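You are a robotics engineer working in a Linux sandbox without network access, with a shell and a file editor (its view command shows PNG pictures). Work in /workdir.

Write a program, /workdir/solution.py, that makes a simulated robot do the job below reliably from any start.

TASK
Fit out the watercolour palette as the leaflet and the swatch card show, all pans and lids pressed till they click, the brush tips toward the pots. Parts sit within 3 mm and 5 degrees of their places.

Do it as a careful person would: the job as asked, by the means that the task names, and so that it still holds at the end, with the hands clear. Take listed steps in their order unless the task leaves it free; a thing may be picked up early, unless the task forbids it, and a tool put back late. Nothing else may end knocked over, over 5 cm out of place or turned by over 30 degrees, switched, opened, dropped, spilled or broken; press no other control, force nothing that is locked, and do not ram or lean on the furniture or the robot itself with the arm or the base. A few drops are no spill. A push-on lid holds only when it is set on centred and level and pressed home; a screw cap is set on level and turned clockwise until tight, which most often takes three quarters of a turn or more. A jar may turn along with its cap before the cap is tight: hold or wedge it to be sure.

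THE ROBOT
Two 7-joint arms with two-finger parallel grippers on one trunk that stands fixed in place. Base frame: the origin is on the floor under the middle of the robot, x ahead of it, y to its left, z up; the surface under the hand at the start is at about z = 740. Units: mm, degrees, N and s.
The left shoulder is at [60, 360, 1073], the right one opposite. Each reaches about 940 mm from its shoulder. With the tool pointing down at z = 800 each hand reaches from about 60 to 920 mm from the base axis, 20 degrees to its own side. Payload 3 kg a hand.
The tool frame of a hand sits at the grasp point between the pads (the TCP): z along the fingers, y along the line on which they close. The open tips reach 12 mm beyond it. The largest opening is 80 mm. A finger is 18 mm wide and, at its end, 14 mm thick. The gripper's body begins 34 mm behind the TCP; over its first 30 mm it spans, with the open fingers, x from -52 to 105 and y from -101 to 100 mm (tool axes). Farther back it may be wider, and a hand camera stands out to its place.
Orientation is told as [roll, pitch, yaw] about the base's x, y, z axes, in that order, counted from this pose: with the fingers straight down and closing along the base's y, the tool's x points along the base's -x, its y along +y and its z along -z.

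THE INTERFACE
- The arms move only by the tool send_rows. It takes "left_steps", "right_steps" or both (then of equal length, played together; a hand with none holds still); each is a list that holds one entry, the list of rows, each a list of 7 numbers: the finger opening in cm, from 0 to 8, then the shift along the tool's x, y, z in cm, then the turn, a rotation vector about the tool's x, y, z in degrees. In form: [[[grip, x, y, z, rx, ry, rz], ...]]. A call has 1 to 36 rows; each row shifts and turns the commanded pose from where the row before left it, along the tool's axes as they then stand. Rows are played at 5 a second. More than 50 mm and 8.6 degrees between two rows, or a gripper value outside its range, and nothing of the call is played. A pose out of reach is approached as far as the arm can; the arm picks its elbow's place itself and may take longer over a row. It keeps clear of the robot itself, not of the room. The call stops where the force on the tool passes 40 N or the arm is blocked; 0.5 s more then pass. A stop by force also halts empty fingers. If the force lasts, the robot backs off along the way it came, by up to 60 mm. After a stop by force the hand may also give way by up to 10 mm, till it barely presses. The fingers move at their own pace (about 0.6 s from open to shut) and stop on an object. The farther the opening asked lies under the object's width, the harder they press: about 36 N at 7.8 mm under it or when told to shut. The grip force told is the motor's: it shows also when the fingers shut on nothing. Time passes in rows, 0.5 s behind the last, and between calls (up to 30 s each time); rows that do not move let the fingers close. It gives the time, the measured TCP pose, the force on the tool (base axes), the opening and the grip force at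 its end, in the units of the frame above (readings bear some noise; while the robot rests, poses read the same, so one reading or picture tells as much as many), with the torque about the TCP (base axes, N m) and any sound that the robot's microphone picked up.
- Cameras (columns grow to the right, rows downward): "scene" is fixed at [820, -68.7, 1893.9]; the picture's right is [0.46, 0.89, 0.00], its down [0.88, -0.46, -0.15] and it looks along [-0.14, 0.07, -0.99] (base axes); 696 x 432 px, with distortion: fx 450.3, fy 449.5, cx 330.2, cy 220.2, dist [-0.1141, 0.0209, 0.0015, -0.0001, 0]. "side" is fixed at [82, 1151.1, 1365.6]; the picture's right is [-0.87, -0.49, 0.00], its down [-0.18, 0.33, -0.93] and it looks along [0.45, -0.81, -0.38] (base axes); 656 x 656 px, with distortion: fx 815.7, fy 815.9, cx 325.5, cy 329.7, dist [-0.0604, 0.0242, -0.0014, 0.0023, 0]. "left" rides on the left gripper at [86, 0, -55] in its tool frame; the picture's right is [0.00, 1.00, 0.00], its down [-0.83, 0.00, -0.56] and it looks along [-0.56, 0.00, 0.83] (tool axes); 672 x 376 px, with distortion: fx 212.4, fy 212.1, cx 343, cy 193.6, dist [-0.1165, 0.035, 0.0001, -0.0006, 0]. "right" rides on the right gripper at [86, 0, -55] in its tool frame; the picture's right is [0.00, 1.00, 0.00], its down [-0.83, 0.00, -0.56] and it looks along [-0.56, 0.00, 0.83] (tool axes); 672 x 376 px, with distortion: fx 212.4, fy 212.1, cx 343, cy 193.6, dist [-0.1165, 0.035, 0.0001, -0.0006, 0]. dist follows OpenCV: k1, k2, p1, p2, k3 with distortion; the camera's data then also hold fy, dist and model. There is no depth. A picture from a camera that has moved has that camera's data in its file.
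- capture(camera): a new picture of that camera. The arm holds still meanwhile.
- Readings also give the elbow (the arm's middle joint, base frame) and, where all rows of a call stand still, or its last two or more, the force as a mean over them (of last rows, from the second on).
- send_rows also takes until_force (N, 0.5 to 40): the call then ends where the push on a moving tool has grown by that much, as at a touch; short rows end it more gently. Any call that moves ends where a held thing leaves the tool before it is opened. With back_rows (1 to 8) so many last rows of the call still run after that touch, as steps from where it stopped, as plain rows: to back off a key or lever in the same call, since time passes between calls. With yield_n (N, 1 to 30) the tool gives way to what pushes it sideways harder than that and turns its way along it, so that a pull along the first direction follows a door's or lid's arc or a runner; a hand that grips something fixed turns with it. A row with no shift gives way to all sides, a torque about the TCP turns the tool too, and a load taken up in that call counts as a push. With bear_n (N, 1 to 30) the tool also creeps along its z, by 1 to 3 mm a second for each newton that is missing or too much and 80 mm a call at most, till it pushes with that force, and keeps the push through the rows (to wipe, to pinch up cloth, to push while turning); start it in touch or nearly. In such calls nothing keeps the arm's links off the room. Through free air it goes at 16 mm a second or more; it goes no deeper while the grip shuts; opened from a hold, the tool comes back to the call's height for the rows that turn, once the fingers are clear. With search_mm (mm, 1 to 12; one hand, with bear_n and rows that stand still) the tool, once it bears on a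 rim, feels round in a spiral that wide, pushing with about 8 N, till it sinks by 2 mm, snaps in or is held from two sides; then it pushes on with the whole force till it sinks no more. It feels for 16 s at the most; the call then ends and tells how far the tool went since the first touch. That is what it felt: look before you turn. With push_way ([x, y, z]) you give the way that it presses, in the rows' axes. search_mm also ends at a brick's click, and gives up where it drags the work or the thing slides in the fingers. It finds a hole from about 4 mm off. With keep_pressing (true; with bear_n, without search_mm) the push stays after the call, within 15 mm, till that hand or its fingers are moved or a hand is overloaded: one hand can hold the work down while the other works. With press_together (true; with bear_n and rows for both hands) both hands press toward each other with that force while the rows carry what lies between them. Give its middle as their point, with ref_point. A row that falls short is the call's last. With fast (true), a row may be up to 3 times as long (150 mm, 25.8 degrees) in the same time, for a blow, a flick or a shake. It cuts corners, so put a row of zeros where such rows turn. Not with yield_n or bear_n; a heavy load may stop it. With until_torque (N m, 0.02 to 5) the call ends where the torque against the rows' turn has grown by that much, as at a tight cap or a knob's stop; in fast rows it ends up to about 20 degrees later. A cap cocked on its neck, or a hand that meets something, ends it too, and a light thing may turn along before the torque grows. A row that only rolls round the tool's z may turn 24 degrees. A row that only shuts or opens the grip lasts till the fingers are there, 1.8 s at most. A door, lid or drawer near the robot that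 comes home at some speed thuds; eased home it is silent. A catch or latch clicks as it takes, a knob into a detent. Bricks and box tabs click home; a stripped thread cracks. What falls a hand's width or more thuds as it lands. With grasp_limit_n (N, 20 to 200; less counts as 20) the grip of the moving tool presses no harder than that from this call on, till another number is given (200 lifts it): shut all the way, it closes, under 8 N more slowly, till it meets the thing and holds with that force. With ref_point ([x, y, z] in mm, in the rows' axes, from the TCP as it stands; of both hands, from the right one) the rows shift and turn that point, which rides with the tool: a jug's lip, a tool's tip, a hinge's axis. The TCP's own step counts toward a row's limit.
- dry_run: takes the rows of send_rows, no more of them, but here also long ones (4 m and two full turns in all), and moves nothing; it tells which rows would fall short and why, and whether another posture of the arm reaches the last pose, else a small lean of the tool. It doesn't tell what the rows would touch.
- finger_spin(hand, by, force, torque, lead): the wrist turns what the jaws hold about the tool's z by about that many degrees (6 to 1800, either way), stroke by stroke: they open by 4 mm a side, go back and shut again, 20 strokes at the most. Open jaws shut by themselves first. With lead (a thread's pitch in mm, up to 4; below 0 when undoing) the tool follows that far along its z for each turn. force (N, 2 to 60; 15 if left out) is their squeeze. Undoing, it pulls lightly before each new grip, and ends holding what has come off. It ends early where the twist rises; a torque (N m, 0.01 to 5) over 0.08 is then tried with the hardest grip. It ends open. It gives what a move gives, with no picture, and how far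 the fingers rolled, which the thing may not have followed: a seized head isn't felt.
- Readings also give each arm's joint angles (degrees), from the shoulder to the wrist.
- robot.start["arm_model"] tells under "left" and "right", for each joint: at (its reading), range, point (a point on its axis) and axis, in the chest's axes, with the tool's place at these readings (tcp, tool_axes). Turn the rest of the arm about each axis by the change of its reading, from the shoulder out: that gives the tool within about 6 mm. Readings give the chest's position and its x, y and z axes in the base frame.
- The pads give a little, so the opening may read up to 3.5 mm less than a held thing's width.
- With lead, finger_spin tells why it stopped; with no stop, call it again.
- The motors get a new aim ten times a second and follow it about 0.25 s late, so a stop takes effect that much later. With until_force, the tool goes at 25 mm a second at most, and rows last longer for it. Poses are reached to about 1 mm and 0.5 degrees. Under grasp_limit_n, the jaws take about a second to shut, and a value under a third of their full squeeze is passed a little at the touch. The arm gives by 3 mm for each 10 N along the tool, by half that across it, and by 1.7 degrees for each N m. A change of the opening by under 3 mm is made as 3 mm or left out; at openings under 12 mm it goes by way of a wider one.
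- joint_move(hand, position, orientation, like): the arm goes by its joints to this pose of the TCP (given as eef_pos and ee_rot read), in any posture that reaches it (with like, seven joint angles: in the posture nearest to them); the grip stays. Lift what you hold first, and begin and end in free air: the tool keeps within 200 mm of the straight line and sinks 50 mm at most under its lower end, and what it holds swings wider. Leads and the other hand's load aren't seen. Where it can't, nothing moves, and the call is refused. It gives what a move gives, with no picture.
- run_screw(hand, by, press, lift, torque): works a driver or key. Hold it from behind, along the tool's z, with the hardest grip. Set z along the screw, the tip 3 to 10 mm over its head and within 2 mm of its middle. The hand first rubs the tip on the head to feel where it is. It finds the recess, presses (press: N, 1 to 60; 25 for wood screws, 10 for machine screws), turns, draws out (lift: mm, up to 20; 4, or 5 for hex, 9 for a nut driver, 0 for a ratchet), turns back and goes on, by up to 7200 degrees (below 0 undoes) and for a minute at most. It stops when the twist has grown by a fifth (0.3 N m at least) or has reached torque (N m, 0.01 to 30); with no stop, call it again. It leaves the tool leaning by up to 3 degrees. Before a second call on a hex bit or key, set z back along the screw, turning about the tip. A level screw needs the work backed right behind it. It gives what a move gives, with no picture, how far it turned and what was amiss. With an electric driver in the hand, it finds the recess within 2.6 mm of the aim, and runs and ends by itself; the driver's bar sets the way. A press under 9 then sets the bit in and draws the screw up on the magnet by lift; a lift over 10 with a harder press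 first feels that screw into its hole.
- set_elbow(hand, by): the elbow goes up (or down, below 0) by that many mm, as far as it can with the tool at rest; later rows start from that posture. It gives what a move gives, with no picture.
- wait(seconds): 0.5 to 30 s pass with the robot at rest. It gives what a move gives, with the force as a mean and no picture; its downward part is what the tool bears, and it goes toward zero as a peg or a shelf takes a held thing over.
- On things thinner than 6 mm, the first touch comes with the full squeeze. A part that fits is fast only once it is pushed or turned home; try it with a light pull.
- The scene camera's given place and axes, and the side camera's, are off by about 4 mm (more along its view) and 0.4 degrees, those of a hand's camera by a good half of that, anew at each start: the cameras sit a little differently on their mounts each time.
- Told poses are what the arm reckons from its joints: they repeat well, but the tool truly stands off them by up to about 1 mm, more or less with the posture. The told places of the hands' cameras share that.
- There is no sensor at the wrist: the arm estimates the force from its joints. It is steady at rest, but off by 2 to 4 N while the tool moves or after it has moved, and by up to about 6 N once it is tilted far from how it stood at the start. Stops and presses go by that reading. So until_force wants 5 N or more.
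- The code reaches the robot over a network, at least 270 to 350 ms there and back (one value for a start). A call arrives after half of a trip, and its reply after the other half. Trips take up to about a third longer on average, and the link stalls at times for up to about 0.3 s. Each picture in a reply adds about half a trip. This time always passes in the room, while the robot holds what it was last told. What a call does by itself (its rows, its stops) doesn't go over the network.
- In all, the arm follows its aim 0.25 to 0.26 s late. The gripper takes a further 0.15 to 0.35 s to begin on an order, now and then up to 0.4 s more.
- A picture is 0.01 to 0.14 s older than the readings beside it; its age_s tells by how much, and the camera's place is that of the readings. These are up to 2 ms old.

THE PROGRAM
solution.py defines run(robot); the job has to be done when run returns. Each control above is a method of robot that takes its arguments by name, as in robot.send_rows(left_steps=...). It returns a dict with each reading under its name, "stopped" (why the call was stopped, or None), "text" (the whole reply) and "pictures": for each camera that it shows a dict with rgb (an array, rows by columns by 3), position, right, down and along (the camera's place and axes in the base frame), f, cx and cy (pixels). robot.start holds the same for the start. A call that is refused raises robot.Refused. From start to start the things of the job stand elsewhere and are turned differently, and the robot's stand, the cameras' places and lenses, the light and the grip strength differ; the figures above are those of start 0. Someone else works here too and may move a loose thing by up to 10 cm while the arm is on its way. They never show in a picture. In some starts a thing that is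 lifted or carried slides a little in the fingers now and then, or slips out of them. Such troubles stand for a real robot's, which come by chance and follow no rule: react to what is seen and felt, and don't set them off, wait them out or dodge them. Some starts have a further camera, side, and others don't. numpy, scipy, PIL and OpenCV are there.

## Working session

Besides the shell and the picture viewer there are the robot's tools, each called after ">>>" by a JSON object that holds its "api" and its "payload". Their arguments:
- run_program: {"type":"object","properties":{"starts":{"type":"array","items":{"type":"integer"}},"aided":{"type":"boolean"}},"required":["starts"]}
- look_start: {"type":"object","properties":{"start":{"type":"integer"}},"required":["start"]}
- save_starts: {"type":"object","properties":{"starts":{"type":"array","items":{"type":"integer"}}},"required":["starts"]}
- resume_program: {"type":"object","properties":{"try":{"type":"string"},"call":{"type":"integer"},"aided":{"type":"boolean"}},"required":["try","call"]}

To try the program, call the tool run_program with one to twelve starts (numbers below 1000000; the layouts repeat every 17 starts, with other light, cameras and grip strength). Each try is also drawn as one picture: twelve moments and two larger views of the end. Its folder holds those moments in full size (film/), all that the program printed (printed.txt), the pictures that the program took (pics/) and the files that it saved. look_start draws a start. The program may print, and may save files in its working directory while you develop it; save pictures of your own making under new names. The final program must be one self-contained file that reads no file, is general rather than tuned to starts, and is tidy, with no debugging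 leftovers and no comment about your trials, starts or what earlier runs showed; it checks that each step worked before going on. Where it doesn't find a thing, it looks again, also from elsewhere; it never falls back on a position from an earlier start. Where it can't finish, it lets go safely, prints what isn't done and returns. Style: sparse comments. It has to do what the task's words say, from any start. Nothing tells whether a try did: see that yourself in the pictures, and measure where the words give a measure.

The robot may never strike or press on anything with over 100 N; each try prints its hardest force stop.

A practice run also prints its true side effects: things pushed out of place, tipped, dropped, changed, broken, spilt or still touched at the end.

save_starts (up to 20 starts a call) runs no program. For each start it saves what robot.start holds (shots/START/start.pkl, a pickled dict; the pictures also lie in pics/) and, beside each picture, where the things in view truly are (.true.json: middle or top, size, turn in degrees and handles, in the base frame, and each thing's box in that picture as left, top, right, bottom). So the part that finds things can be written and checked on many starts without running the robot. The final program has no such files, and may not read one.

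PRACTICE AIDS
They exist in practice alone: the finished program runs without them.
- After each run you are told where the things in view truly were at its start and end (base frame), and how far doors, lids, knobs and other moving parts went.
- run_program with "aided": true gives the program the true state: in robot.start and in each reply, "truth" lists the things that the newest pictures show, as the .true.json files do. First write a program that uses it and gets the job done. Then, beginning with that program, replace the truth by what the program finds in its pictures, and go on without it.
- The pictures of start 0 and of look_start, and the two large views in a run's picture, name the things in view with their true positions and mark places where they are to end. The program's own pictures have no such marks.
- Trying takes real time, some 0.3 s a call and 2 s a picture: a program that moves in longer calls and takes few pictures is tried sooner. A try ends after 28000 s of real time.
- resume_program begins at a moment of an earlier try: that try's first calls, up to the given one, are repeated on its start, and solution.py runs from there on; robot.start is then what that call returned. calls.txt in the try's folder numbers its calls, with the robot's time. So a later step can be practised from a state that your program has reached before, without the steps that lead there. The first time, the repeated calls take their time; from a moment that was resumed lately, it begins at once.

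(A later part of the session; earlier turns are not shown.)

```bash
cd /workdir; cat src/5_arms.py src/6_room.py
```

```text
class Trouble(Exception):
    """A step did not go as planned."""


class Gone(Trouble):
    """A part is not where it was."""


def side_of(hand):
    return 1 if hand == 'left' else -1


def shoulder(hand):
    return np.array([60.0, 360.0 * side_of(hand), 1073.0])


def parked(hand):
    return np.array([400.0, 520.0 * side_of(hand), 950.0, 0.0, 0.0, 0.0])


def raised(stance, by):
    return stance + (0, 0, by, 0, 0, 0)


def mid_yaw(hand, stance):
    """The yaw at which the last joint stands in the middle of its range. A stance is the TCP's place, yaw, lean and roll."""
    x, y, _ = stance[:3] - shoulder(hand)
    return np.degrees(np.arctan2(y, x)) - 45 * side_of(hand)


def unwound(hand, stance):
    middle = mid_yaw(hand, stance)
    return np.array([*stance[:3], middle + wrap(stance[3] - middle), *stance[4:]])


def strain(hand, stance):
    """How near a stance is to the limits of the arm; infinite beyond them."""
    flange = stance[:3] - 210 * tool_axes(*stance[3:])[:, 2]
    out = flange - shoulder(hand)
    stretch = np.hypot(np.hypot(*out[:2]) - 88, out[2])
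    twist = abs(wrap(stance[3] - mid_yaw(hand, flange)))
    if not 235 < stretch < 704 or twist > 154:
        return np.inf
    return max(stretch - 670, 0) / 8 + max(twist - 120, 0) / 15


class Arms:
    """Moves the hands through stances in the calibrated frame, and keeps track of what they were last told."""

    def __init__(self, robot):
        self.robot, self.reading = robot, robot.start
        self.mounts = {hand: np.zeros(9) for hand in HANDS}
        self.aims = {hand: self.told(hand) for hand in HANDS}
        self.openings = {hand: min(self.width(hand), 80.0) for hand in HANDS}
        self.clicked = False

    def told(self, hand):
        axes = Rotation.from_euler('xyz', self.reading[f'{hand}_ee_rot'], degrees=True).as_matrix() @ DOWN
        return np.array(self.reading[f'{hand}_eef_pos'], float), axes

    def tool(self, hand):
        place, axes = self.told(hand)
        return place + self.mounts[hand][6:], axes

    def stance(self, hand, aimed=False):
        place, axes = self.aims[hand] if aimed else self.told(hand)
        angles = Rotation.from_matrix(axes @ DOWN).as_euler('ZYX', degrees=True) * (1, -1, 1)
        return unwound(hand, np.array([*(place + self.mounts[hand][6:]), *angles]))

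    def width(self, hand):
        return float(self.reading[f'{hand}_width'])

    def picture(self, camera):
        return self.robot.capture(camera=camera)['pictures'][camera]

    def view(self, hand, picture=None, wider=0.0):
        return View(picture or self.picture(hand), self.mounts[hand], hand, self.tool(hand), self.width(hand) + wider)

    def play(self, hand, rows, **options):
        for first in range(0, len(rows), 36):
            steps = [[self.openings[hand] / 10, *map(float, row)] for row in rows[first:first + 36]]
            self.reading = self.robot.send_rows(**{f'{hand}_steps': [steps]}, **options)
            self.clicked |= 'snap' in self.reading['text']
            note_call(self, hand, options)  #D
            if self.reading['stopped']:
                self.aims[hand] = self.told(hand)
                raise Trouble(self.reading['stopped'])

    def move(self, hand, goal, pace=45.0, **options):
        start, goal = self.stance(hand, aimed=True), unwound(hand, goal)
        count = int(max(np.linalg.norm(goal[:3] - start[:3]) / pace, np.linalg.norm(goal[3:] - start[3:]) / 7.8)) + 1
        (place, axes), rows = self.aims[hand], []
        for stance in np.linspace(start, goal, count + 1)[1:]:
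            next_place, next_axes = stance[:3] - self.mounts[hand][6:], tool_axes(*stance[3:])
            rows.append([*(axes.T @ (next_place - place) / 10), *turn_between(axes, next_axes)])
            place, axes = next_place, next_axes
        self.play(hand, rows + [np.zeros(6)], **options)
        reached, turned = self.told(hand)
        miss, twist = reached - place, turn_between(axes, turned)
        note('      move', hand, goal, 'miss', miss, twist)  #D
        if np.linalg.norm(miss) > 5 or np.linalg.norm(twist) > 3:
            self.aims[hand] = reached, turned
            raise Trouble('the hand fell short')
        self.aims[hand] = place + miss / 5, axes @ rotation(twist / 5)

    def rise(self, hand, z, pace=25.0, **options):
        stance = self.stance(hand, aimed=True)
        if abs(z - stance[2]) > 1:
            self.move(hand, np.array([*stance[:2], z, *stance[3:]]), pace, **options)

    def grip(self, hand, opening):
        self.openings[hand] = opening
        self.play(hand, np.zeros((3, 6)))
        if np.linalg.norm(self.aims[hand][0] - self.told(hand)[0]) > 1.5:
            self.aims[hand] = self.told(hand)

    def bear(self, hand, force, **options):
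        """Creeps straight down till the hand pushes with that force."""
        way = [float(c) for c in -self.told(hand)[1][2]]
        self.play(hand, np.zeros((8, 6)), bear_n=force, push_way=way, **(options or {'yield_n': 2}))
        self.aims[hand] = self.told(hand)
        note('      bear', force, options, self.stance(hand), self.reading[f'{hand}_contact_force'], self.clicked)  #D


def hand_points(opening):
    """The underside of a hand, in its tool frame."""
    points = [box(np.linspace(-32, 32, 5), np.linspace(-101, 101, 15), (-34,)), box((-32, 32), (-101, -50, 50, 101), (-110,)),
              box((70, 88, 106), (-18, 0, 18), (-40, -90)), box((-52,), (-20, 0, 20), (-45, -110)), rings(-150, 65), rings(-260, 65)]
    for side in (-1, 1):
        points += [box(np.linspace(-half, half, 4), side * (opening / 2 + np.array(out)), (z,))
                   for half, out, z in ((9, (0, 7, 14), 12.7), (11, (16, 22), -10), (12, (16, 28), -21))]
    return np.vstack(points)


def block(pose, x, y, half_x, half_y, top, radius=0.0):
    """An upright prism with round corners, in the axes of a pose."""
    return (*(turn(pose[3]) @ (x, y, 0) + pose[:3])[:2], pose[3], half_x, half_y, radius, pose[2] + top)


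def part_block(part):
    low, high = part.kind.body.min(0), part.kind.body.max(0)
    top = part.hull()[:, 2].max() - part.pose[2]
    if part.kind in (POT, LID):
        return block(part.pose, 0, 0, 0, 0, top, high[0])
    return block(part.pose, (low[0] + high[0]) / 2, 0, (high[0] - low[0]) / 2, high[1], top)


def palette_blocks(pose):
    return ([block(pose, 0, 0, 145, 92, PLATE), block(pose, -48.5, 25.5, 83, 46, WALL)]
            + [block(pose, u, v, 0, 0, RING, 24) for u, v in RINGS.values()]
            + [block(pose, u + along, v, 5, 9, CLIP) for u, v in CLIPS.values() for along in (-41, 41)])


def rest_blocks(brush):
    return [block(brush, 3, 0, 55, 12, 6 - REST)] + [block(brush, along, 0, 6, 9, 8) for along in (-41, 41)]


def stand_blocks(pose, width, length):
    depth = length * SLOPE[0]
    return [block(pose, (x + depth) / 2 + 20, 0, (depth - x) / 2 + 20, width / 2, min(x + 5, depth) / np.tan(0.5) + 4, 3)
            for x in np.arange(0, depth, 5)]


def gaps(points, blocks):
    """For each point and block, how far the point lies beside the block, and how far above it."""
    dx, dy = points[:, :1] - blocks[:, 0], points[:, 1:2] - blocks[:, 1]
    c, s = np.cos(np.radians(blocks[:, 2])), np.sin(np.radians(blocks[:, 2]))
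    beside = np.hypot(np.maximum(np.abs(dx * c + dy * s) - blocks[:, 3], 0), np.maximum(np.abs(dy * c - dx * s) - blocks[:, 4], 0))
    return beside - blocks[:, 5], points[:, 2:] - blocks[:, 6]


def at_stance(points, stance):
    return points @ tool_axes(*stance[3:]).T + stance[:3]


def awkwardness(hand, stance, opening, blocks, least=1.0):
    """Grows as the arm nears its limits and the hand nears other things; infinite where it cannot stand so."""
    cost = strain(hand, stance)
    if cost < np.inf:
        beside, above = gaps(at_stance(hand_points(opening), stance), blocks)
        room = np.maximum(beside, 2.5 * above + 1.5).min(0)
        cost += (np.clip(least + 8 - room, 0, None) ** 2).sum() / 12 if room.min() > least else np.inf
    return cost


def lowest_way(stances, points, blocks):
    """The least height of the TCP at which the points clear everything along a way."""
    height = -np.inf
    for start, end in zip(stances, stances[1:]):
        for stance in np.linspace(start, end, 2 + int(max(np.linalg.norm(end[:2] - start[:2]) / 15, abs(end[3:] - start[3:]).max() / 6))):
            beside, above = gaps(at_stance(points, stance), blocks)
            height = max(height, stance[2] + 8 - above[beside < 14].min())
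    return height


def look_stance(place, distance, yaw, lean):
    """Puts a place a little under the middle of the hand camera's picture, clear of the fingers."""
    axes = tool_axes(yaw, lean, 0)
    return np.array([*(place - axes @ (CAMERA + distance * np.array([-0.45, 0, 0.89]))), yaw, lean, 0])


@dataclass
class Grasp:
    hand: str
    turn: float       # the tool's yaw less the part's
    lean: float
    roll: float       # only for a brush, which may turn about its axis on the way
    width: float
    goal: np.ndarray = None    # the pose that it is carried to

    def stance(self, kind, pose):
        axes = tool_axes(pose[3] + self.turn, self.lean, self.roll)
        touch = (max(kind.grip - kind.height, -10) + 12.7) / 2
        height = max(pose[2] + kind.grip, TABLE + 14.4) + 9 * abs(axes[2, 0]) - 12.7 * (1 + axes[2, 2])
        return np.array([*(pose[:2] - touch * axes[:2, 2]), height, pose[3] + self.turn, self.lean, self.roll])


def grasps(kind, pose, blocks, leans, crosswise=False):
    """Each way to take a part where it lies, with its cost. Crosswise lets in those with which it cannot be put in its place."""
    found = []
    turns = range(0, 360, 15 if kind in (POT, LID) else 90 if crosswise and kind is PAN else 180)
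    for hand, turned, lean, roll in product(HANDS, turns, leans, (0, 8, -8, 16, -16) if kind is BRUSH else (0,)):
        grasp = Grasp(hand, turned, lean, roll, 2 * kind.body[:, 0 if kind is PAN and turned % 180 else 1].max())
        cost = awkwardness(hand, grasp.stance(kind, pose), grasp.width + OPEN, blocks) + (abs(lean) + abs(roll)) / 3
        if cost < np.inf:
            found.append((cost, grasp))
    return sorted(found, key=lambda f: f[0])


def straight_move(kind, pose, goal, middle, blocks, leans):
    """The best grasp that serves both to take a part and to put it in its place, if there is one."""
    takes, best = grasps(kind, pose, blocks, leans), (np.inf, None)
    for hand, lean in sorted({(grasp.hand, grasp.lean) for _, grasp in takes}):
        puts = {}
        for yaw in range(0, 360, min(kind.period, 180)):
            put = Grasp(hand, yaw, lean, 0, 2 * kind.body[:, 1].max())
            stance = put.stance(kind, goal)
            aside = np.linalg.norm((at_stance(CAMERA, stance) - middle)[:2])
            puts[yaw] = awkwardness(hand, stance, put.width + kind.release, blocks) + aside / 40, unwound(hand, stance)[3]
        for (cost, grasp), (yaw, (more, ending)) in product(takes, puts.items()):
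            if (grasp.hand, grasp.lean) == (hand, lean) and (yaw - grasp.turn) % kind.period == 0:
                cost += more + abs(ending - unwound(hand, grasp.stance(kind, pose))[3]) / 90
                if cost < best[0]:
                    best = cost, replace(grasp, goal=goal + np.array([0, 0, 0, yaw - grasp.turn, 0, 0]))
    return best[1]


def free_spots(kind, near, blocks):
    """Poses on the bare table, the nearest first."""
    places = box(range(400, 741, 30), range(-420, 421, 30), (TABLE,))
    room = gaps(places, blocks[1:])[0].min(1)
    for i in np.argsort(np.linalg.norm(places - near[:3], axis=1) - np.minimum(room, 70)):
        for turned in (0, 30, -30, 60, -60, 90, -90, 135, -135, 180) if room[i] > 38 else ():
            pose = pose_at(*places[i], near[3] + turned)
            if gaps(placed(kind.outline[::5, :3], pose), blocks[1:])[0].min() > 18:
                yield pose


def plan_move(kind, pose, goal, middle, blocks, directly=True):
    """A grasp that brings a part to its place, or else to a spot from which another grasp does."""
    for leans in ((0, 10, -10, 20) if kind is BRUSH else (0,), (10, 20)):
        grasp = straight_move(kind, pose, goal, middle, blocks, leans) if directly else None
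        if grasp:
            return grasp
        for _, grasp in grasps(kind, pose, blocks, (0, 10, 20, -10, -20, -35), crosswise=True)[:4]:
            near = np.array([*(pose[:3] + goal[:3]) / 2, pose[3]])
            for spot in islice(free_spots(kind, near, blocks), 400):
                if (awkwardness(grasp.hand, replace(grasp, roll=0).stance(kind, spot), grasp.width + OPEN, blocks) < 5
                        and straight_move(kind, spot, goal, middle, blocks, leans)):
                    return replace(grasp, goal=spot)
    return None
```

```bash
cd /workdir; cat src/7_bench.py src/8_job.py; cat dev/devhead.py; cat dev/t.py; cat dev/rec.py
```

```text
class Bench:
    """What is known of the table, and the ways to learn more."""

    def __init__(self, robot):
        self.arms = Arms(robot)
        self.palette, self.stands, self.parts = None, [], []
        self.fixtures = [block(pose_at(0, 0), 0, 0, 5000, 5000, 0)]

    def blocks(self, *but):
        palette = [] if self.palette is None else palette_blocks(self.palette)
        return np.array(self.fixtures + palette + [part_block(p) for p in self.parts if p not in but])

    def travel(self, hand, goal, load=None):
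        """Goes up, over and down; load is the part in the hand. The other hand gets out of the way first."""
        for other in HANDS:
            if other != hand and np.linalg.norm(self.arms.stance(other) - parked(other)) > 20:
                self.fly(other, parked(other))
        self.fly(hand, goal, load)

    def fly(self, hand, goal, load=None):
        arms = self.arms
        start, goal = arms.stance(hand, aimed=True), unwound(hand, goal)
        points = hand_points(max(arms.openings[hand], arms.width(hand)))
        if load:
            place, axes = arms.tool(hand)
            points = np.vstack([points, (placed(load.kind.outline[::4, :3] * (1, 1, 0), load.pose) - place) @ axes])
        blocks = np.vstack([self.blocks(load), block(pose_at(0, 0), 0, 0, 5000, 5000, POT.height)])
        ways = [[start, goal]] + [[start, *(np.array([min(s[0], x), *s[1:]]) for s in (start, goal)), goal] for x in (700, 620)]
        heights = [max(lowest_way(way, points, blocks), min(start[2], goal[2])) for way in ways]
        best = int(np.argmin(np.array(heights) + (0, 25, 40)))
        if start[2] < heights[best]:
            arms.rise(hand, heights[best])
        for stance in ways[best][1:]:
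            arms.move(hand, np.array([*stance[:2], max(goal[2], heights[best]), *stance[3:]]), 35 if load else 48)
        arms.rise(hand, goal[2])

    def look_at(self, place, distance, yaw, hands=HANDS):
        """A view of a place from as steeply above, and from as near to that yaw, as a hand can get."""
        blocks, options = np.vstack([self.blocks(), block(pose_at(0, 0), 0, 0, 5000, 5000, POT.height)]), []
        for hand, turned, lean, farther in product(hands, range(-150, 181, 30), (-20, -5, 10, 25), (0, 50)):
            stance = look_stance(np.array([*place[:2], TABLE + 12]), distance + farther, yaw + turned, lean)
            cost = awkwardness(hand, stance, 80, blocks, 10) + abs(turned) / 30 + lean / 5 + farther / 20
            options.append((cost + abs(place[1] - self.arms.stance(hand)[1]) / 300, hand, stance))
        cost, hand, stance = min(options, key=lambda o: o[0])
        if cost == np.inf:
            return []
        self.arms.openings[hand] = 80.0
        self.travel(hand, stance)
        return [self.arms.view(hand)]

    def survey(self):
        arms = self.arms
        first = [arms.view(hand, arms.robot.start['pictures'][hand]) for hand in HANDS]
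        views = []
        for hand in HANDS:
            arms.openings[hand] = 80.0
            for x, y in ((480, 130), (630, 130), (630, 390), (480, 390)):
                self.travel(hand, np.array([x, y * side_of(hand), 920, 0, -15, 0]))
                views.append(arms.view(hand))
        self.fly(hand, parked(hand))
        scene = View(arms.picture('scene'), np.zeros(9))
        self.palette, share = find_palette(views)
        note('palette', self.palette, share)  #D
        if share < 0.2:
            raise Trouble('the palette is not to be seen')
        self.calibrate(views, first)
        for name, size in STANDS.items():
            pose, share = find_stand([scene] + first + views, name)
            note(name, pose, share)  #D
            if share < 0.25:
                raise Trouble(f'the {name} is not to be seen')
            self.stands.append(placed(stand_corners(*size), pose))
            self.fixtures += stand_blocks(pose, *size)
            self.hide([scene] + first + views, palette=False)
        for hand in HANDS:
            for yaw in (70, -90, -170):
                views += self.look_at(self.palette, 200, yaw * side_of(hand), (hand,))
        self.calibrate(views)
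        for y in (-460, -240, -20, 200, 420):
            views += self.look_at((790, y), 240, 90 if y < 0 else -90)
        self.take_in(views, LOW, HIGH)

    def calibrate(self, views, others=()):
        self.palette, change = calibrate(views, self.palette, self.arms.mounts)
        self.arms.mounts = change
        for view in (*views, *others):
            view.remount(change[view.hand])
        note('calibrated', self.palette, *change.values())  #D

    def hide(self, views, palette=True):
        for view in views:
            for corners in self.stands + palette * [placed(box((-145, 145), (-92, 92), (0, PLATE)), self.palette)]:
                view.cover(corners)

    def of_kind(self, kind):
        return [part for part in self.parts if part.kind is kind]

    def lacking(self, kind):
        return len(kind.places) - len(self.of_kind(kind))

    def take_in(self, views, low, high):
        """Adds the parts that are lacking from what these views show of a piece of the table."""
        self.hide(views)
        for kind in (BRUSH, POT, LID, PAN):
            found = sightings(views, kind, low, high, TABLE + REST * (kind is BRUSH)) if self.lacking(kind) else []
            for sureness, part in found:
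                clash = any(overlap(part, other) > 20 for other in self.parts)
                if not clash: note('  seen', kind.name, part.pose[:4], round(float(sureness), 2), part.dbg, self.lacking(kind))  #D
                if not clash and self.lacking(kind) and sureness > 0.3 and (sureness > 0.85 or self.inspect(part)):
                    self.parts.append(part)
            self.assign(kind)
        brushes = [part.pose for part in self.of_kind(BRUSH) if not part.done]
        for pose in brushes + [np.array([*np.mean(brushes, 0)[:3], *brushes[0][3:]])] if brushes else ():
            self.fixtures += rest_blocks(pose)

    def confirm(self, part, views, search=None, spread=(2, 2, 0)):
        """Fits a part anew; tells whether the pictures bear it out."""
        turning = 0 if part.kind in (POT, LID) else 4
        pose, share = fit(views, part.kind.outline, part.pose, (*spread, turning, 0, 0), search and (search, search, turning))
        note('    confirm', part.name, [v.call for v in views], pose[:4], 'moved', (pose - part.pose)[:4], round(share, 2))  #D
        if share < 0.25:
            return False
        part.pose = pose
        note_colour(part, views[-1])
        return True

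    def inspect(self, part):
        """Two close looks from different sides."""
        part.inspected = True
        views = [view for turned in (-50, 50) for view in self.look_at(part.pose, 150, turned)]
        there = bool(views) and self.confirm(part, views, 4)
        if there:
            note_colour(part, views[0])
        return there

    def assign(self, kind):
        """Gives the loose parts of a kind the colours that fit best all in all; returns the table of misfits."""
        parts = [part for part in self.of_kind(kind) if not part.done]
        taken = [part.colour for part in self.of_kind(kind) if part.done]
        costs = np.array([part.misfits() for part in parts]).reshape(len(parts), len(kind.places)) + [1e3 * (c in taken) for c in kind.places]
        for i, j in zip(*linear_sum_assignment(costs)):
            parts[i].colour = list(kind.places)[j]
        return parts, costs

    def settle_colours(self, kind):
        """Looks closely at each part whose colour could be swapped for another's at little cost."""
        while True:
            parts, costs = self.assign(kind)
            rows, columns = linear_sum_assignment(costs)
            doubts = []
            for i, j in zip(rows, columns):
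                barred = costs.copy()
                barred[i, j] = 1e3
                doubts.append(barred[linear_sum_assignment(barred)].sum() - costs[rows, columns].sum())
            note('colours', [(p.colour, round(float(c), 1), round(float(d), 1)) for p, c, d in zip(parts, costs[rows, columns], doubts)])  #D
            unsure = [part for part, margin in zip(parts, doubts) if margin < 3 and not part.inspected]
            if not unsure:
                return
            if not self.inspect(unsure[0]):
                self.lose(unsure[0])

    def lose(self, part, place=None):
        """Looks for a part that is not where it was, round that place and then all over the table."""
        place = part.pose[:2] if place is None else place[:2]
        note('LOST', part.name, place)  #D
        self.parts.remove(part)
        views = [view for yaw in (-60, 60) for view in self.look_at(place, 240, yaw)]
        self.take_in(views, np.maximum(place - 230, LOW), np.minimum(place + 230, HIGH))
        self.complete()

    def complete(self):
        for yaw in (60, -60):
            if any(map(self.lacking, KINDS)):
                places = [(x, y) for y in (-450, -150, 150, 450) for x in (420, 610, 800)]
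                self.take_in([view for place in places for view in self.look_at(place, 230, yaw)], LOW, HIGH)


class Job(Bench):
    """Brings the parts to their places."""

    def __init__(self, robot):
        super().__init__(robot)
        self.grasp = self.held = self.offset = None

    def home(self, part, palette=None):
        palette = self.palette if palette is None else palette
        return pose_at(*placed((*part.kind.places[part.colour], part.kind.seat), palette), palette[3])

    def pick(self, part, grasp):
        arms, hand, kind, colour = self.arms, grasp.hand, part.kind, part.colour
        arms.openings[hand] = grasp.width + OPEN
        self.travel(hand, raised(grasp.stance(kind, part.pose), 85))
        views = [arms.view(hand)]
        if not self.confirm(part, views, 5):
            raise Gone(part)
        self.assign(kind)
        if part.colour != colour:
            raise Trouble('it is of another colour')
        stance = grasp.stance(kind, part.pose)
        arms.move(hand, raised(stance, kind.height - kind.grip + 22))
        arms.move(hand, stance, 10, until_force=12)
        views.append(arms.view(hand))
        if not self.confirm(part, views, None, (2, 2, 0.7)):
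            raise Gone(part)
        stance = unwound(hand, grasp.stance(kind, part.pose))
        if np.abs((stance - arms.stance(hand))[:4] / (1.5, 1.5, 0.8, 2)).max() > 1:
            arms.move(hand, stance)
        arms.grip(hand, 0)
        note('    gripped', arms.width(hand), arms.reading[f'{hand}_finger_force'])  #D
        if abs(arms.width(hand) - grasp.width + 1) > 2.5:
            raise Gone(part)
        place, axes = arms.tool(hand)
        self.grasp, self.held = grasp, part
        self.offset = (part.pose[:3] + UP * kind.height / 2 - place) @ axes
        note('    offset', self.offset)  #D
        self.offset[1] = 0

    def held_pose(self):
        place, axes = self.arms.tool(self.grasp.hand)
        foot = place + axes @ self.offset - UP * self.held.kind.height / 2
        return pose_at(*foot, self.arms.stance(self.grasp.hand)[3] - self.grasp.turn)

    def holding_at(self, pose, foot=None):
        """The stance in which the held part has that pose, or stands over it with its foot at that height."""
        angles = pose[3] + self.grasp.turn, self.grasp.lean, 0.0
        middle = np.array([*pose[:2], (pose[2] if foot is None else foot) + self.held.kind.height / 2])
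        return np.array([*(middle - tool_axes(*angles) @ self.offset), *angles])

    def carry(self, pose, foot):
        self.held.pose = self.held_pose()
        self.travel(self.grasp.hand, self.holding_at(pose, foot), self.held)

    def look_past(self):
        """A view of the palette past the held part."""
        arms, hand, part = self.arms, self.grasp.hand, self.held
        picture = arms.picture(hand)
        part.pose = self.held_pose()
        pose, share = fit([arms.view(hand, picture, 8)], part.kind.outline, part.pose, (1.5, 1.5, 0, 2 * (part.kind in (PAN, BRUSH)), 0, 0))
        shift = (pose[:3] - part.pose[:3]) @ arms.tool(hand)[1]
        note('    in hand', picture.get('call'), shift, round(pose[3] - part.pose[3], 2), round(share, 2))  #D
        view = arms.view(hand, picture)
        for other in self.parts:
            view.cover(other.hull())
        return view, shift

    def refit(self, views, search=None):
        pose, share = fit(views, PALETTE, self.palette, (2, 2, 1, 1, 0.1, 0.1), search)
        note('    palette', [v.call for v in views], pose, round(share, 2))  #D
        if share < 0.2:
            raise Trouble('the palette has moved')
        self.palette = pose_at(*pose[:2], TABLE, pose[3])
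        for part in self.parts:
            if part.done:
                part.pose = self.home(part)
        return pose

    def aim(self, views):
        """Where the held part is to go, by these views."""
        part = self.held
        palette = self.refit(views, (4, 4, 1) if len(views) == 1 else None)
        goal = self.home(part, palette)
        goal[3] += part.kind.period * round(wrap(self.grasp.goal[3] - goal[3]) / part.kind.period)
        return goal

    def put_in(self):
        arms, hand, part, kind = self.arms, self.grasp.hand, self.held, self.held.kind
        self.carry(self.grasp.goal, TABLE + max(47, kind.rim + 22))
        views = [self.look_past()[0]]
        for attempt in range(3):
            goal = self.aim(views)
            hover = goal[2] - kind.seat + kind.rim + 2.5
            arms.move(hand, self.holding_at(goal, hover), 15)
            view, shift = self.look_past()
            views = [views[0], view]
            self.offset += np.clip(shift, -1, 1) * (0.5, 0.5, 0)
            goal = self.aim(views)
            arms.move(hand, self.holding_at(goal, hover - 1), 15)
            arms.clicked = False
            arms.bear(hand, 7)
            note('    first', part.name, 'off', (self.held_pose() - goal)[:3] @ turn(arms.stance(hand)[3]))  #D
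            if self.held_pose()[2] > goal[2] + 1.8:
                arms.bear(hand, 10, search_mm=3)
                note('    searched', (self.held_pose() - goal)[:3] @ turn(arms.stance(hand)[3]))  #D
            if self.held_pose()[2] < goal[2] + 1.8:
                break
            arms.rise(hand, self.holding_at(goal, hover + 3)[2])
        else:
            raise Trouble('it does not go in')
        if kind.clicks and not arms.clicked:
            arms.bear(hand, kind.press)
        note('    pressed', part.name, arms.clicked, 'off', (self.held_pose() - goal)[:3] @ turn(arms.stance(hand)[3]))  #D
        self.let_go(kind.release)
        part.pose = goal
        if kind.clicks and not arms.clicked:
            self.press(part)
        part.done = arms.clicked or not kind.clicks

    def press(self, part):
        """Presses a part home with the shut fingertips."""
        arms, hand = self.arms, self.grasp.hand
        stance = self.grasp.stance(part.kind, part.pose)
        stance[2] = part.pose[2] + part.kind.height + 18
        arms.grip(hand, 0)
        arms.move(hand, stance)
        for force in (20, 32):
            if not arms.clicked:
                arms.bear(hand, force)
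        arms.rise(hand, stance[2] + 25)

    def let_go(self, wider):
        arms, hand, part = self.arms, self.grasp.hand, self.held
        part.pose, self.held = self.held_pose(), None
        arms.grip(hand, self.grasp.width + wider)
        arms.rise(hand, part.pose[2] + part.kind.height + 35, 15)

    def set_down(self, pose):
        part = self.held
        self.carry(pose, TABLE + 47)
        self.arms.move(self.grasp.hand, self.holding_at(pose, TABLE + 5), 20)
        self.arms.bear(self.grasp.hand, 6)
        self.let_go(OPEN)
        part.pose[2] = TABLE

    def recover(self, trouble):
        """Frees the hand after a step has failed, and finds again what is not where it was."""
        arms, part = self.arms, self.held
        note('TROUBLE', repr(trouble))  #D
        if part and arms.width(self.grasp.hand) > self.grasp.width - 4 and 'left the tool' not in str(trouble):
            self.set_down(next(free_spots(part.kind, self.held_pose(), self.blocks(part))))
        elif part:
            place, self.held = self.held_pose(), None
            self.lose(part, place)
        elif isinstance(trouble, Gone):
            arms.grip(self.hand, self.grasp_width)
            self.lose(trouble.args[0])

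    def step(self, kind, colour):
        """One move of a part toward its place; tells whether it is there."""
        self.complete()
        part = next((p for p in self.of_kind(kind) if p.colour == colour), None)
        if part is None or part.done:
            return part is not None
        beneath = [p for p in self.of_kind(POT) if kind is LID and p.colour == colour]
        grasp = plan_move(kind, part.pose, self.home(part), self.palette[:3], self.blocks(part, *beneath))
        note('STEP', part.name, self.arms.reading['clock'], grasp)  #D
        if grasp is None:
            raise Trouble('there is no way to take it')
        self.hand, self.grasp_width = grasp.hand, grasp.width + OPEN
        self.pick(part, grasp)
        if grasp.goal[2] > TABLE:
            self.put_in()
        else:
            self.set_down(grasp.goal)
        return part.done

    def fit_out(self):
        self.survey()
        self.complete()
        for kind in KINDS:
            self.settle_colours(kind)
        for kind in KINDS:
            for colour in kind.places:
                for _ in range(6):
                    try:
                        if self.step(kind, colour):
                            break
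                    except Trouble as trouble:
                        self.recover(trouble)
        for yaw in (-60, 60):
            self.look_at(self.palette, 190, yaw)
        for hand in HANDS:
            self.fly(hand, parked(hand))


def run(robot):
    robot = recorded(robot)  #D
    job = Job(robot)
    job.fit_out()
    note('END', [p.name for p in job.parts if not p.done], len(job.parts), job.arms.reading['clock'])  #D


import pickle, time
np.set_printoptions(suppress=True, linewidth=200, precision=2)
LOG = []


def note(*a):
    with open('log.txt', 'a') as f: print(*a, file=f)
    if str(a[0]).startswith(('TROUBLE', 'END', 'LOST')): print(*(str(x)[:110] for x in a))


def note_call(arms, hand, options):
    extra = [l[:250] for l in arms.reading['text'].split('\n') if not l.startswith(('left', 'right', 'clock', 'chest', 'stops so'))]
    if extra: note('      reply', arms.robot.n, extra)


class recorded:
    def __init__(s, robot):
        s.robot, s.start, s.Refused, s.n = robot, robot.start, robot.Refused, 0
        s.keep('start', {}, robot.start)

    def keep(s, name, kw, r):
        for p in r.get('pictures', {}).values(): p['call'] = s.n
        light = {**r, 'pictures': {c: {k: v for k, v in p.items() if k != 'rgb'} for c, p in r.get('pictures', {}).items()}}
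        with open('rec.pkl', 'ab') as f: pickle.dump((s.n, name, kw, light), f)

    def __getattr__(s, name):
        def call(**kw):
            r = getattr(s.robot, name)(**kw); s.n += 1; s.keep(name, kw, r)
            return r
        return call
import sys, glob, pickle, json, time
sys.path.insert(0, '/workdir/dev')
for _f in sorted(glob.glob('/workdir/src/[0-9]*.py')): exec(compile(open(_f).read(), _f, 'exec'))
def save(n, im): cv2.imwrite(f'/workdir/v/{n}.png', np.ascontiguousarray(im[..., ::-1]) if im.ndim == 3 else im)
def tile(ims, cols):
    ims = list(ims)
    while len(ims) % cols: ims.append(np.zeros_like(ims[0]))
    return np.vstack([np.hstack(ims[i:i+cols]) for i in range(0, len(ims), cols)])
def rundir(n): return glob.glob(f'/workdir/runs/00[345]_start{n}')[0]
def oldviews(d, pat='*survey'):
    out = []
    for f in sorted(glob.glob(f'{d}/snap_{pat}.pkl')):
        p = pickle.load(open(f, 'rb')); h = f.split('/')[-1].split('_')[2]; r = p['reading']
        tool = None if h == 'scene' else (np.array(r[h+'_eef_pos']), Rotation.from_euler('xyz', r[h+'_ee_rot'], degrees=True).as_matrix() @ DOWN)
        v = View(p, np.zeros(9), h, tool, r.get(h+'_width', 80)); out.append(v)
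    return out
def truth(n):
    T = {}
    for f in glob.glob(f'/workdir/shots/{n % 17}/pics/*.true.json'):
        th = json.load(open(f))['things']
        if len(th) == 16:
            names = ['palette', 'blue pot', 'green pot', 'red brush', 'black brush'] + [c+' pan' for c in COLOURS[:11]]
            return {k: np.array(t['centre']+[t['yaw']]) for k, t in zip(names, th)}
def top(im): return np.ascontiguousarray(im[::-1, ::-1])
def unlog(c): return np.clip(np.exp(c)-14, 0, 255).astype(np.uint8)
def overlay(view, items, f=2, crop=None):
    im = cv2.resize(view.rgb, None, fx=f, fy=f, interpolation=cv2.INTER_CUBIC)
    allp = []
    for outline, pose in items:
        t = Trace(view, outline, pose, 3); w = t.nearest(t.shifts(pose), 1.5)[1] if len(t.rows) else []
        for (u, v), k in zip(t.pixels, w):
            cv2.circle(im, (int(((u+.5)*f-.5)*16), int(((v+.5)*f-.5)*16)), 14, (0, 255, 0) if k > .4 else (255, 0, 255), -1, cv2.LINE_AA, 4); allp.append((u, v))
    if crop:
        c = (np.mean(allp, 0) if allp else np.array([336, 188]))*f
        im = cv2.getRectSubPix(im, (crop, crop), tuple(map(float, c)))
    return top(im)
C0 = np.array([-0.68,0.42,0.17,-0.06,-0.23,-0.15,0,0,0]); np.set_printoptions(suppress=True,linewidth=170,precision=2)
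def fitshape(groups, make, g0, gspread, mount=None, mspread=np.zeros(6), rounds=3, pspread=(3,3,0,3,0,0)):
    """groups: list of (views, pose); make(g) -> outline. Fits geometry g, poses, mount."""
    n = len(g0); mount = C0 if mount is None else mount
    vals = np.concatenate([g0, mount] + [p for _, p in groups]).astype(float)
    spread = np.concatenate([gspread, mspread] + [pspread]*len(groups)); prior = vals.copy()
    for r in range(rounds):
        o = make(vals[:n]); tr = []
        for k, (vs, _) in enumerate(groups):
            for v in vs:
                v.remount(vals[n:n+6]); t = Trace(v, np.c_[o, np.arange(len(o))], vals[n+6+6*k:n+12+6*k], 4); t.k = k; tr.append(t)
        def sh(x):
            o = make(x[:n]); out = []
            for t in tr:
                t.view.remount(x[n:n+6]); t.points = o[t.outline[:, 7].astype(int), :3]; out.append(t.shifts(x[n+6+6*t.k:n+12+6*t.k]))
            return out
        vals = settle(tr, sh, vals, prior, spread)
    s = sh(vals); fitshape.res = [(t, t.nearest(a, 1.5)[0]-a, t.nearest(a, 1.5)[1]) for t, a in zip(tr, s)]
    print('geom', np.round(vals[:n], 2), 'mount', np.round(vals[n:n+6], 2), 'q', np.round(np.mean(np.concatenate([r[2] for r in fitshape.res])), 3))
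    return vals[:n], vals[n:n+6], vals[n+6:].reshape(-1, 6)
def rect(x,y,z,w,l,n1,n2,facing=0):
    c=[np.array((x+i*w/2,y+j*l/2,z)) for i,j in ((-1,-1),(1,-1),(1,1),(-1,1))]
    return np.vstack([edge(c[i-1],c[i],np.linalg.norm(c[i]-c[i-1])/(n2,n1)[i%2],facing) for i in range(4)])
def orth(v, pose, xs, ys, z, res=0.1):
    X, Y = np.meshgrid(np.arange(*xs, res), np.arange(*ys, res)[::-1])
    im = v.pick(v.rgb, v.project(placed(np.stack([X, Y, 0*X+z], -1), pose)), cv2.INTER_CUBIC).copy()
    for u in range(int(xs[0]), int(xs[1])+1):
        if u % 5 == 0: cv2.line(im, (int((u-xs[0])/res), 0), (int((u-xs[0])/res), 8 if u % 10 else 20), (255, 0, 0))
    for u in range(int(ys[0]), int(ys[1])+1):
        if u % 5 == 0: cv2.line(im, (0, int((ys[1]-u)/res)), (8 if u % 10 else 20, int((ys[1]-u)/res)), (255, 0, 0))
    return im
def startviews(n):
    s = pickle.load(open(f'/workdir/shots/{n}/start.pkl', 'rb')); out = []
    for h in HANDS:
        out.append(View(s['pictures'][h], np.zeros(9), h, (np.array(s[h+'_eef_pos']), Rotation.from_euler('xyz', s[h+'_ee_rot'], degrees=True).as_matrix() @ DOWN)))
    return out
def rectify(views, pose, w, L, res=0.5, pad=10):
    Y, S_ = np.meshgrid(np.arange(w/2+pad, -w/2-pad, -res), np.arange(L+pad, -pad, -res))
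    P = placed(np.stack([0*Y, Y, 0*Y+2], -1)+S_[..., None]*SLOPE, pose); acc = 0; ws = 1e-9
    nrm = turn(pose[3]) @ [-np.cos(.5), 0, np.sin(.5)]
    for v in views:
        px = v.project(P); d = v.origin-P; k = (v.focal[0]*np.maximum(d@nrm, 0)/(d**2).sum(-1))**6*v.sees(px)
        acc = acc+v.pick(v.image, px, cv2.INTER_CUBIC)*k[..., None]; ws = ws+k
    return np.clip(acc/ws[..., None], 0, 255).astype(np.uint8)
def note(*a): print(*a)
def note_call(*a): pass
from rec import records
def told_of(r,h): return np.array(r[h+'_eef_pos']),Rotation.from_euler('xyz',r[h+'_ee_rot'],degrees=True).as_matrix()@DOWN
def rundir2(k): return glob.glob(f'/workdir/runs/{k:03d}_start*')[0] if isinstance(k,int) else k
def picture_of(d,R,n,cam=None):
    cam=cam or R[n][2]['camera']; p=dict(R[n][3]['pictures'][cam])
    fs=sorted(f for f in glob.glob(f'{d}/pics/*.png') if '/000_' not in f); k=sum(r[1]=='capture' for r in R[:n])
    if 'resumed' in R[0][2]: k+=len(fs)-sum(r[1]=='capture' for r in R)
    p['rgb']=cv2.imread(fs[k] if n else f'{d}/pics/000_{cam}.png')[...,::-1].copy(); return p
def last_reading(R,n):
    while R[n][1] not in('send_rows','start'): n-=1
    return R[n][3]
def view_of(d,R,n,mount=np.zeros(9),wider=0):
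    h=R[n][2]['camera']; r=last_reading(R,n); p,A=told_of(r,h)
    return View(picture_of(d,R,n),mount,h,(p+mount[6:],A),r[h+'_width']+wider)
import pickle,sys,numpy as np
def records(d):
    f=open(f'{d}/rec.pkl','rb'); R=[]
    while True:
        try: R.append(pickle.load(f))
        except EOFError: return R
if __name__=='__main__':
    R=records(sys.argv[1]); a,b=map(int,sys.argv[2:4])
    for n,name,kw,r in R[a:b+1]:
        if name!='send_rows': print(n,name); continue
        h='left' if 'left_steps' in kw else 'right'; rows=np.array(kw[h+'_steps'][0])
        print(n,h[0],len(rows),'g%.1f'%(rows[-1,0]*10),np.round(rows[:,1:4].sum(0)*10,1),{k:v for k,v in kw.items() if 'steps' not in k and k!='push_way'},r[h+'_eef_pos'],r[h+'_ee_rot'],'F',r[h+'_contact_force'],'w',r[h+'_width'],r[h+'_finger_force'],'t',r['clock'],[l[:200] for l in r['text'].split('\n') if not l.startswith(('left','right','clock','chest'))])
```

```bash
cd /workdir; grep -v '^      move' runs/010_start0/log.txt | tail -130 | cut -c1-260
```

```text
    in hand 324 [-0.62  0.58  0.  ] -1.51 0.67
    palette [322, 324] [581.7   -2.91 739.99 271.71   0.06  -0.  ] 0.59
      bear 7 {} [632.35  33.8  771.49 -88.    -0.2    0.1 ] [-0.7, -0.5, 6.2] False
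    first pink pan off [-0.41 -0.47  2.14]
      reply 327 ['the left tool went since the first touch: [0.2, 0.1, -0.9]', 'stopped in row 8 (left hand): it sank and bears again, or is held from two sides; the commanded pose is now the measured one']
TROUBLE Trouble('stopped in row 8 (left hand): it sank and bears again, or is held from two sides; the commanded pose is now the measured one')
      bear 6 {} [730.25  -0.2  758.19 -87.9   -0.    -0.1 ] [-0.1, 0.6, 5.6] False
STEP pink pan 534.0 Grasp(hand='right', turn=90, lean=0, roll=0, width=np.float64(20.0), goal=array([730. ,   0. , 740. ,  47.1,   0. ,   0. ]))
    confirm pink pan [337] [730.96   5.   740.   -86.98] moved [0.45 5.02 0.   0.92] 0.0
TROUBLE Gone(Part(kind=Kind(name='pan', places={'yellow': (-116.0, 52.5), 'orange': (-89.0, 52.5), 'red': (-62.0, 52.5), 'pink': (-35.0, 52.5), 'purple': (-8.0, 52.5), 'blue': (19.0, 52.5), 'teal': (-116.0, -1.5), 'green': (-89.0, -1.5), 'beige': (-62.0, -1.5)
       [-9.  , 10.98, 12.  , ...,  0.  , -1.  ,  0.  ],
       [-9.  ,  9.89, 12.  , ...,  0.  , -1.  ,  0.  ],
       ...,
       [-3.5 , 14.5 ,  0.  , ...,  0.  ,  1.  ,  0.  ],
       [-5.84, 14.5 ,  0.  , ...,  0.  ,  1.  ,  0.  ],
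       [-8.17, 14.5 ,  0.  , ...,  0.  ,  1.  ,  0.  ]], shape=(192, 8)), body=array([[-10., -15.,   0.],
       [-10., -15.,  12.],
       [-10.,  15.,   0.],
       [-10.,  15.,  12.],
       [ 10., -15.,   0.],
       [ 10., -15.,  12.],
       [ 10.,  15.,   0.],
       [ 10.,  15.,  12.]]), patch=array([[-5., -9., 12.],
       [-5., -7., 12.],
       [-5., -5., 12.],
       [-5., -3., 12.],
       [-5., -1., 12.],
       [-5.,  1., 12.],
       [-5.,  3., 12.],
       [-5.,  5., 12.],
       [-5.,  7., 12.],
       [-5.,  9., 12.],
       [-3., -9., 12.],
       [-3., -7., 12.],
       [-3., -5., 12.],
       [-3., -3., 12.],
       [-3., -1., 12.],
       [-3.,  1., 12.],
       [-3.,  3., 12.],
       [-3.,  5., 12.],
       [-3.,  7., 12.],
       [-3.,  9., 12.],
       [-1., -9., 12.],
       [-1., -7., 12.],
       [-1., -5., 12.],
       [-1., -3., 12.],
       [-1., -1., 12.],
       [-1.,  1., 12.],
       [-1.,  3., 12.],
       [-1.,  5., 12.],
       [-1.,  7., 12.],
       [-1.,  9., 12.],
       [ 1., -9., 12.],
       [ 1., -7., 12.],
       [ 1., -5., 12.],
       [ 1., -3., 12.],
       [ 1., -1., 12.],
       [ 1.,  1., 12.],
       [ 1.,  3., 12.],
       [ 1.,  5., 12.],
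       [ 1.,  7., 12.],
       [ 1.,  9., 12.],
       [ 3., -9., 12.],
       [ 3., -7., 12.],
       [ 3., -5., 12.],
       [ 3., -3., 12.],
       [ 3., -1., 12.],
       [ 3.,  1., 12.],
       [ 3.,  3., 12.],
       [ 3.,  5., 12.],
       [ 3.,  7., 12.],
       [ 3.,  9., 12.],
       [ 5., -9., 12.],
       [ 5., -7., 12.],
       [ 5., -5., 12.],
       [ 5., -3., 12.],
       [ 5., -1., 12.],
       [ 5.,  1., 12.],
       [ 5.,  3., 12.],
       [ 5.,  5., 12.],
       [ 5.,  7., 12.],
       [ 5.,  9., 12.]]), around=array([[ 26.  ,   0.  ,   0.  ],
       [ 25.11,   6.73,   0.  ],
       [ 22.52,  13.  ,   0.  ],
       [ 18.38,  18.38,   0.  ],
       [ 13.  ,  22.52,   0.  ],
       [  6.73,  25.11,   0.  ],
       [  0.  ,  26.  ,   0.  ],
       [ -6.73,  25.11,   0.  ],
       [-13.  ,  22.52,   0.  ],
       [-18.38,  18.38,   0.  ],
       [-22.52,  13.  ,   0.  ],
       [-25.11,   6.73,   0.  ],
       [-26.  ,   0.  ,   0.  ],
       [-25.11,  -6.73,   0.  ],
       [-22.52, -13.  ,   0.  ],
       [-18.38, -18.38,   0.  ],
       [-13.  , -22.52,   0.  ],
       [ -6.73, -25.11,   0.  ],
       [ -0.  , -26.  ,   0.  ],
       [  6.73, -25.11,   0.  ],
       [ 13.  , -22.52,   0.  ],
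       [ 18.38, -18.38,   0.  ],
       [ 22.52, -13.  ,   0.  ],
       [ 25.11,  -6.73,   0.  ],
       [ 32.  ,   0.  ,   0.  ],
       [ 30.91,   8.28,   0.  ],
       [ 27.71,  16.  ,   0.  ],
       [ 22.63,  22.63,   0.  ],
       [ 16.  ,  27.71,   0.  ],
       [  8.28,  30.91,   0.  ],
       [  0.  ,  32.  ,   0.  ],
       [ -8.28,  30.91,   0.  ],
       [-16.  ,  27.71,   0.  ],
       [-22.63,  22.63,   0.  ],
       [-27.71,  16.  ,   0.  ],
       [-30.91,   8.28,   0.  ],
       [-32.  ,   0.  ,   0.  ],
       [-30.91,  -8.28,   0.  ],
       [-27.71, -16.  ,   0.  ],
       [-22.63, -22.63,   0.  ],
       [-16.  , -27.71,   0.  ],
       [ -8.28, -30.91,   0.  ],
       [ -0.  , -32.  ,   0.  ],
       [  8.28, -30.91,   0.  ],
       [ 16.  , -27.71,   0.  ],
       [ 22.63, -22.63,   0.  ],
       [ 27.71, -16.  ,   0.  ],
       [ 30.91,  -8.28,   0.  ]]), period=180, grip=17.5, seat=12, rim=15.6, release=7, press=22, clicks=True), pose=array([730.51,  -0.02, 740.  , -87.9 ,   0.  ,   0.  ]), colour='pink', looks=[(np.float64(0.6924831921147105), array([10.69,  9.8 ,  6.75,  0.
LOST pink pan [730.51  -0.02]
```

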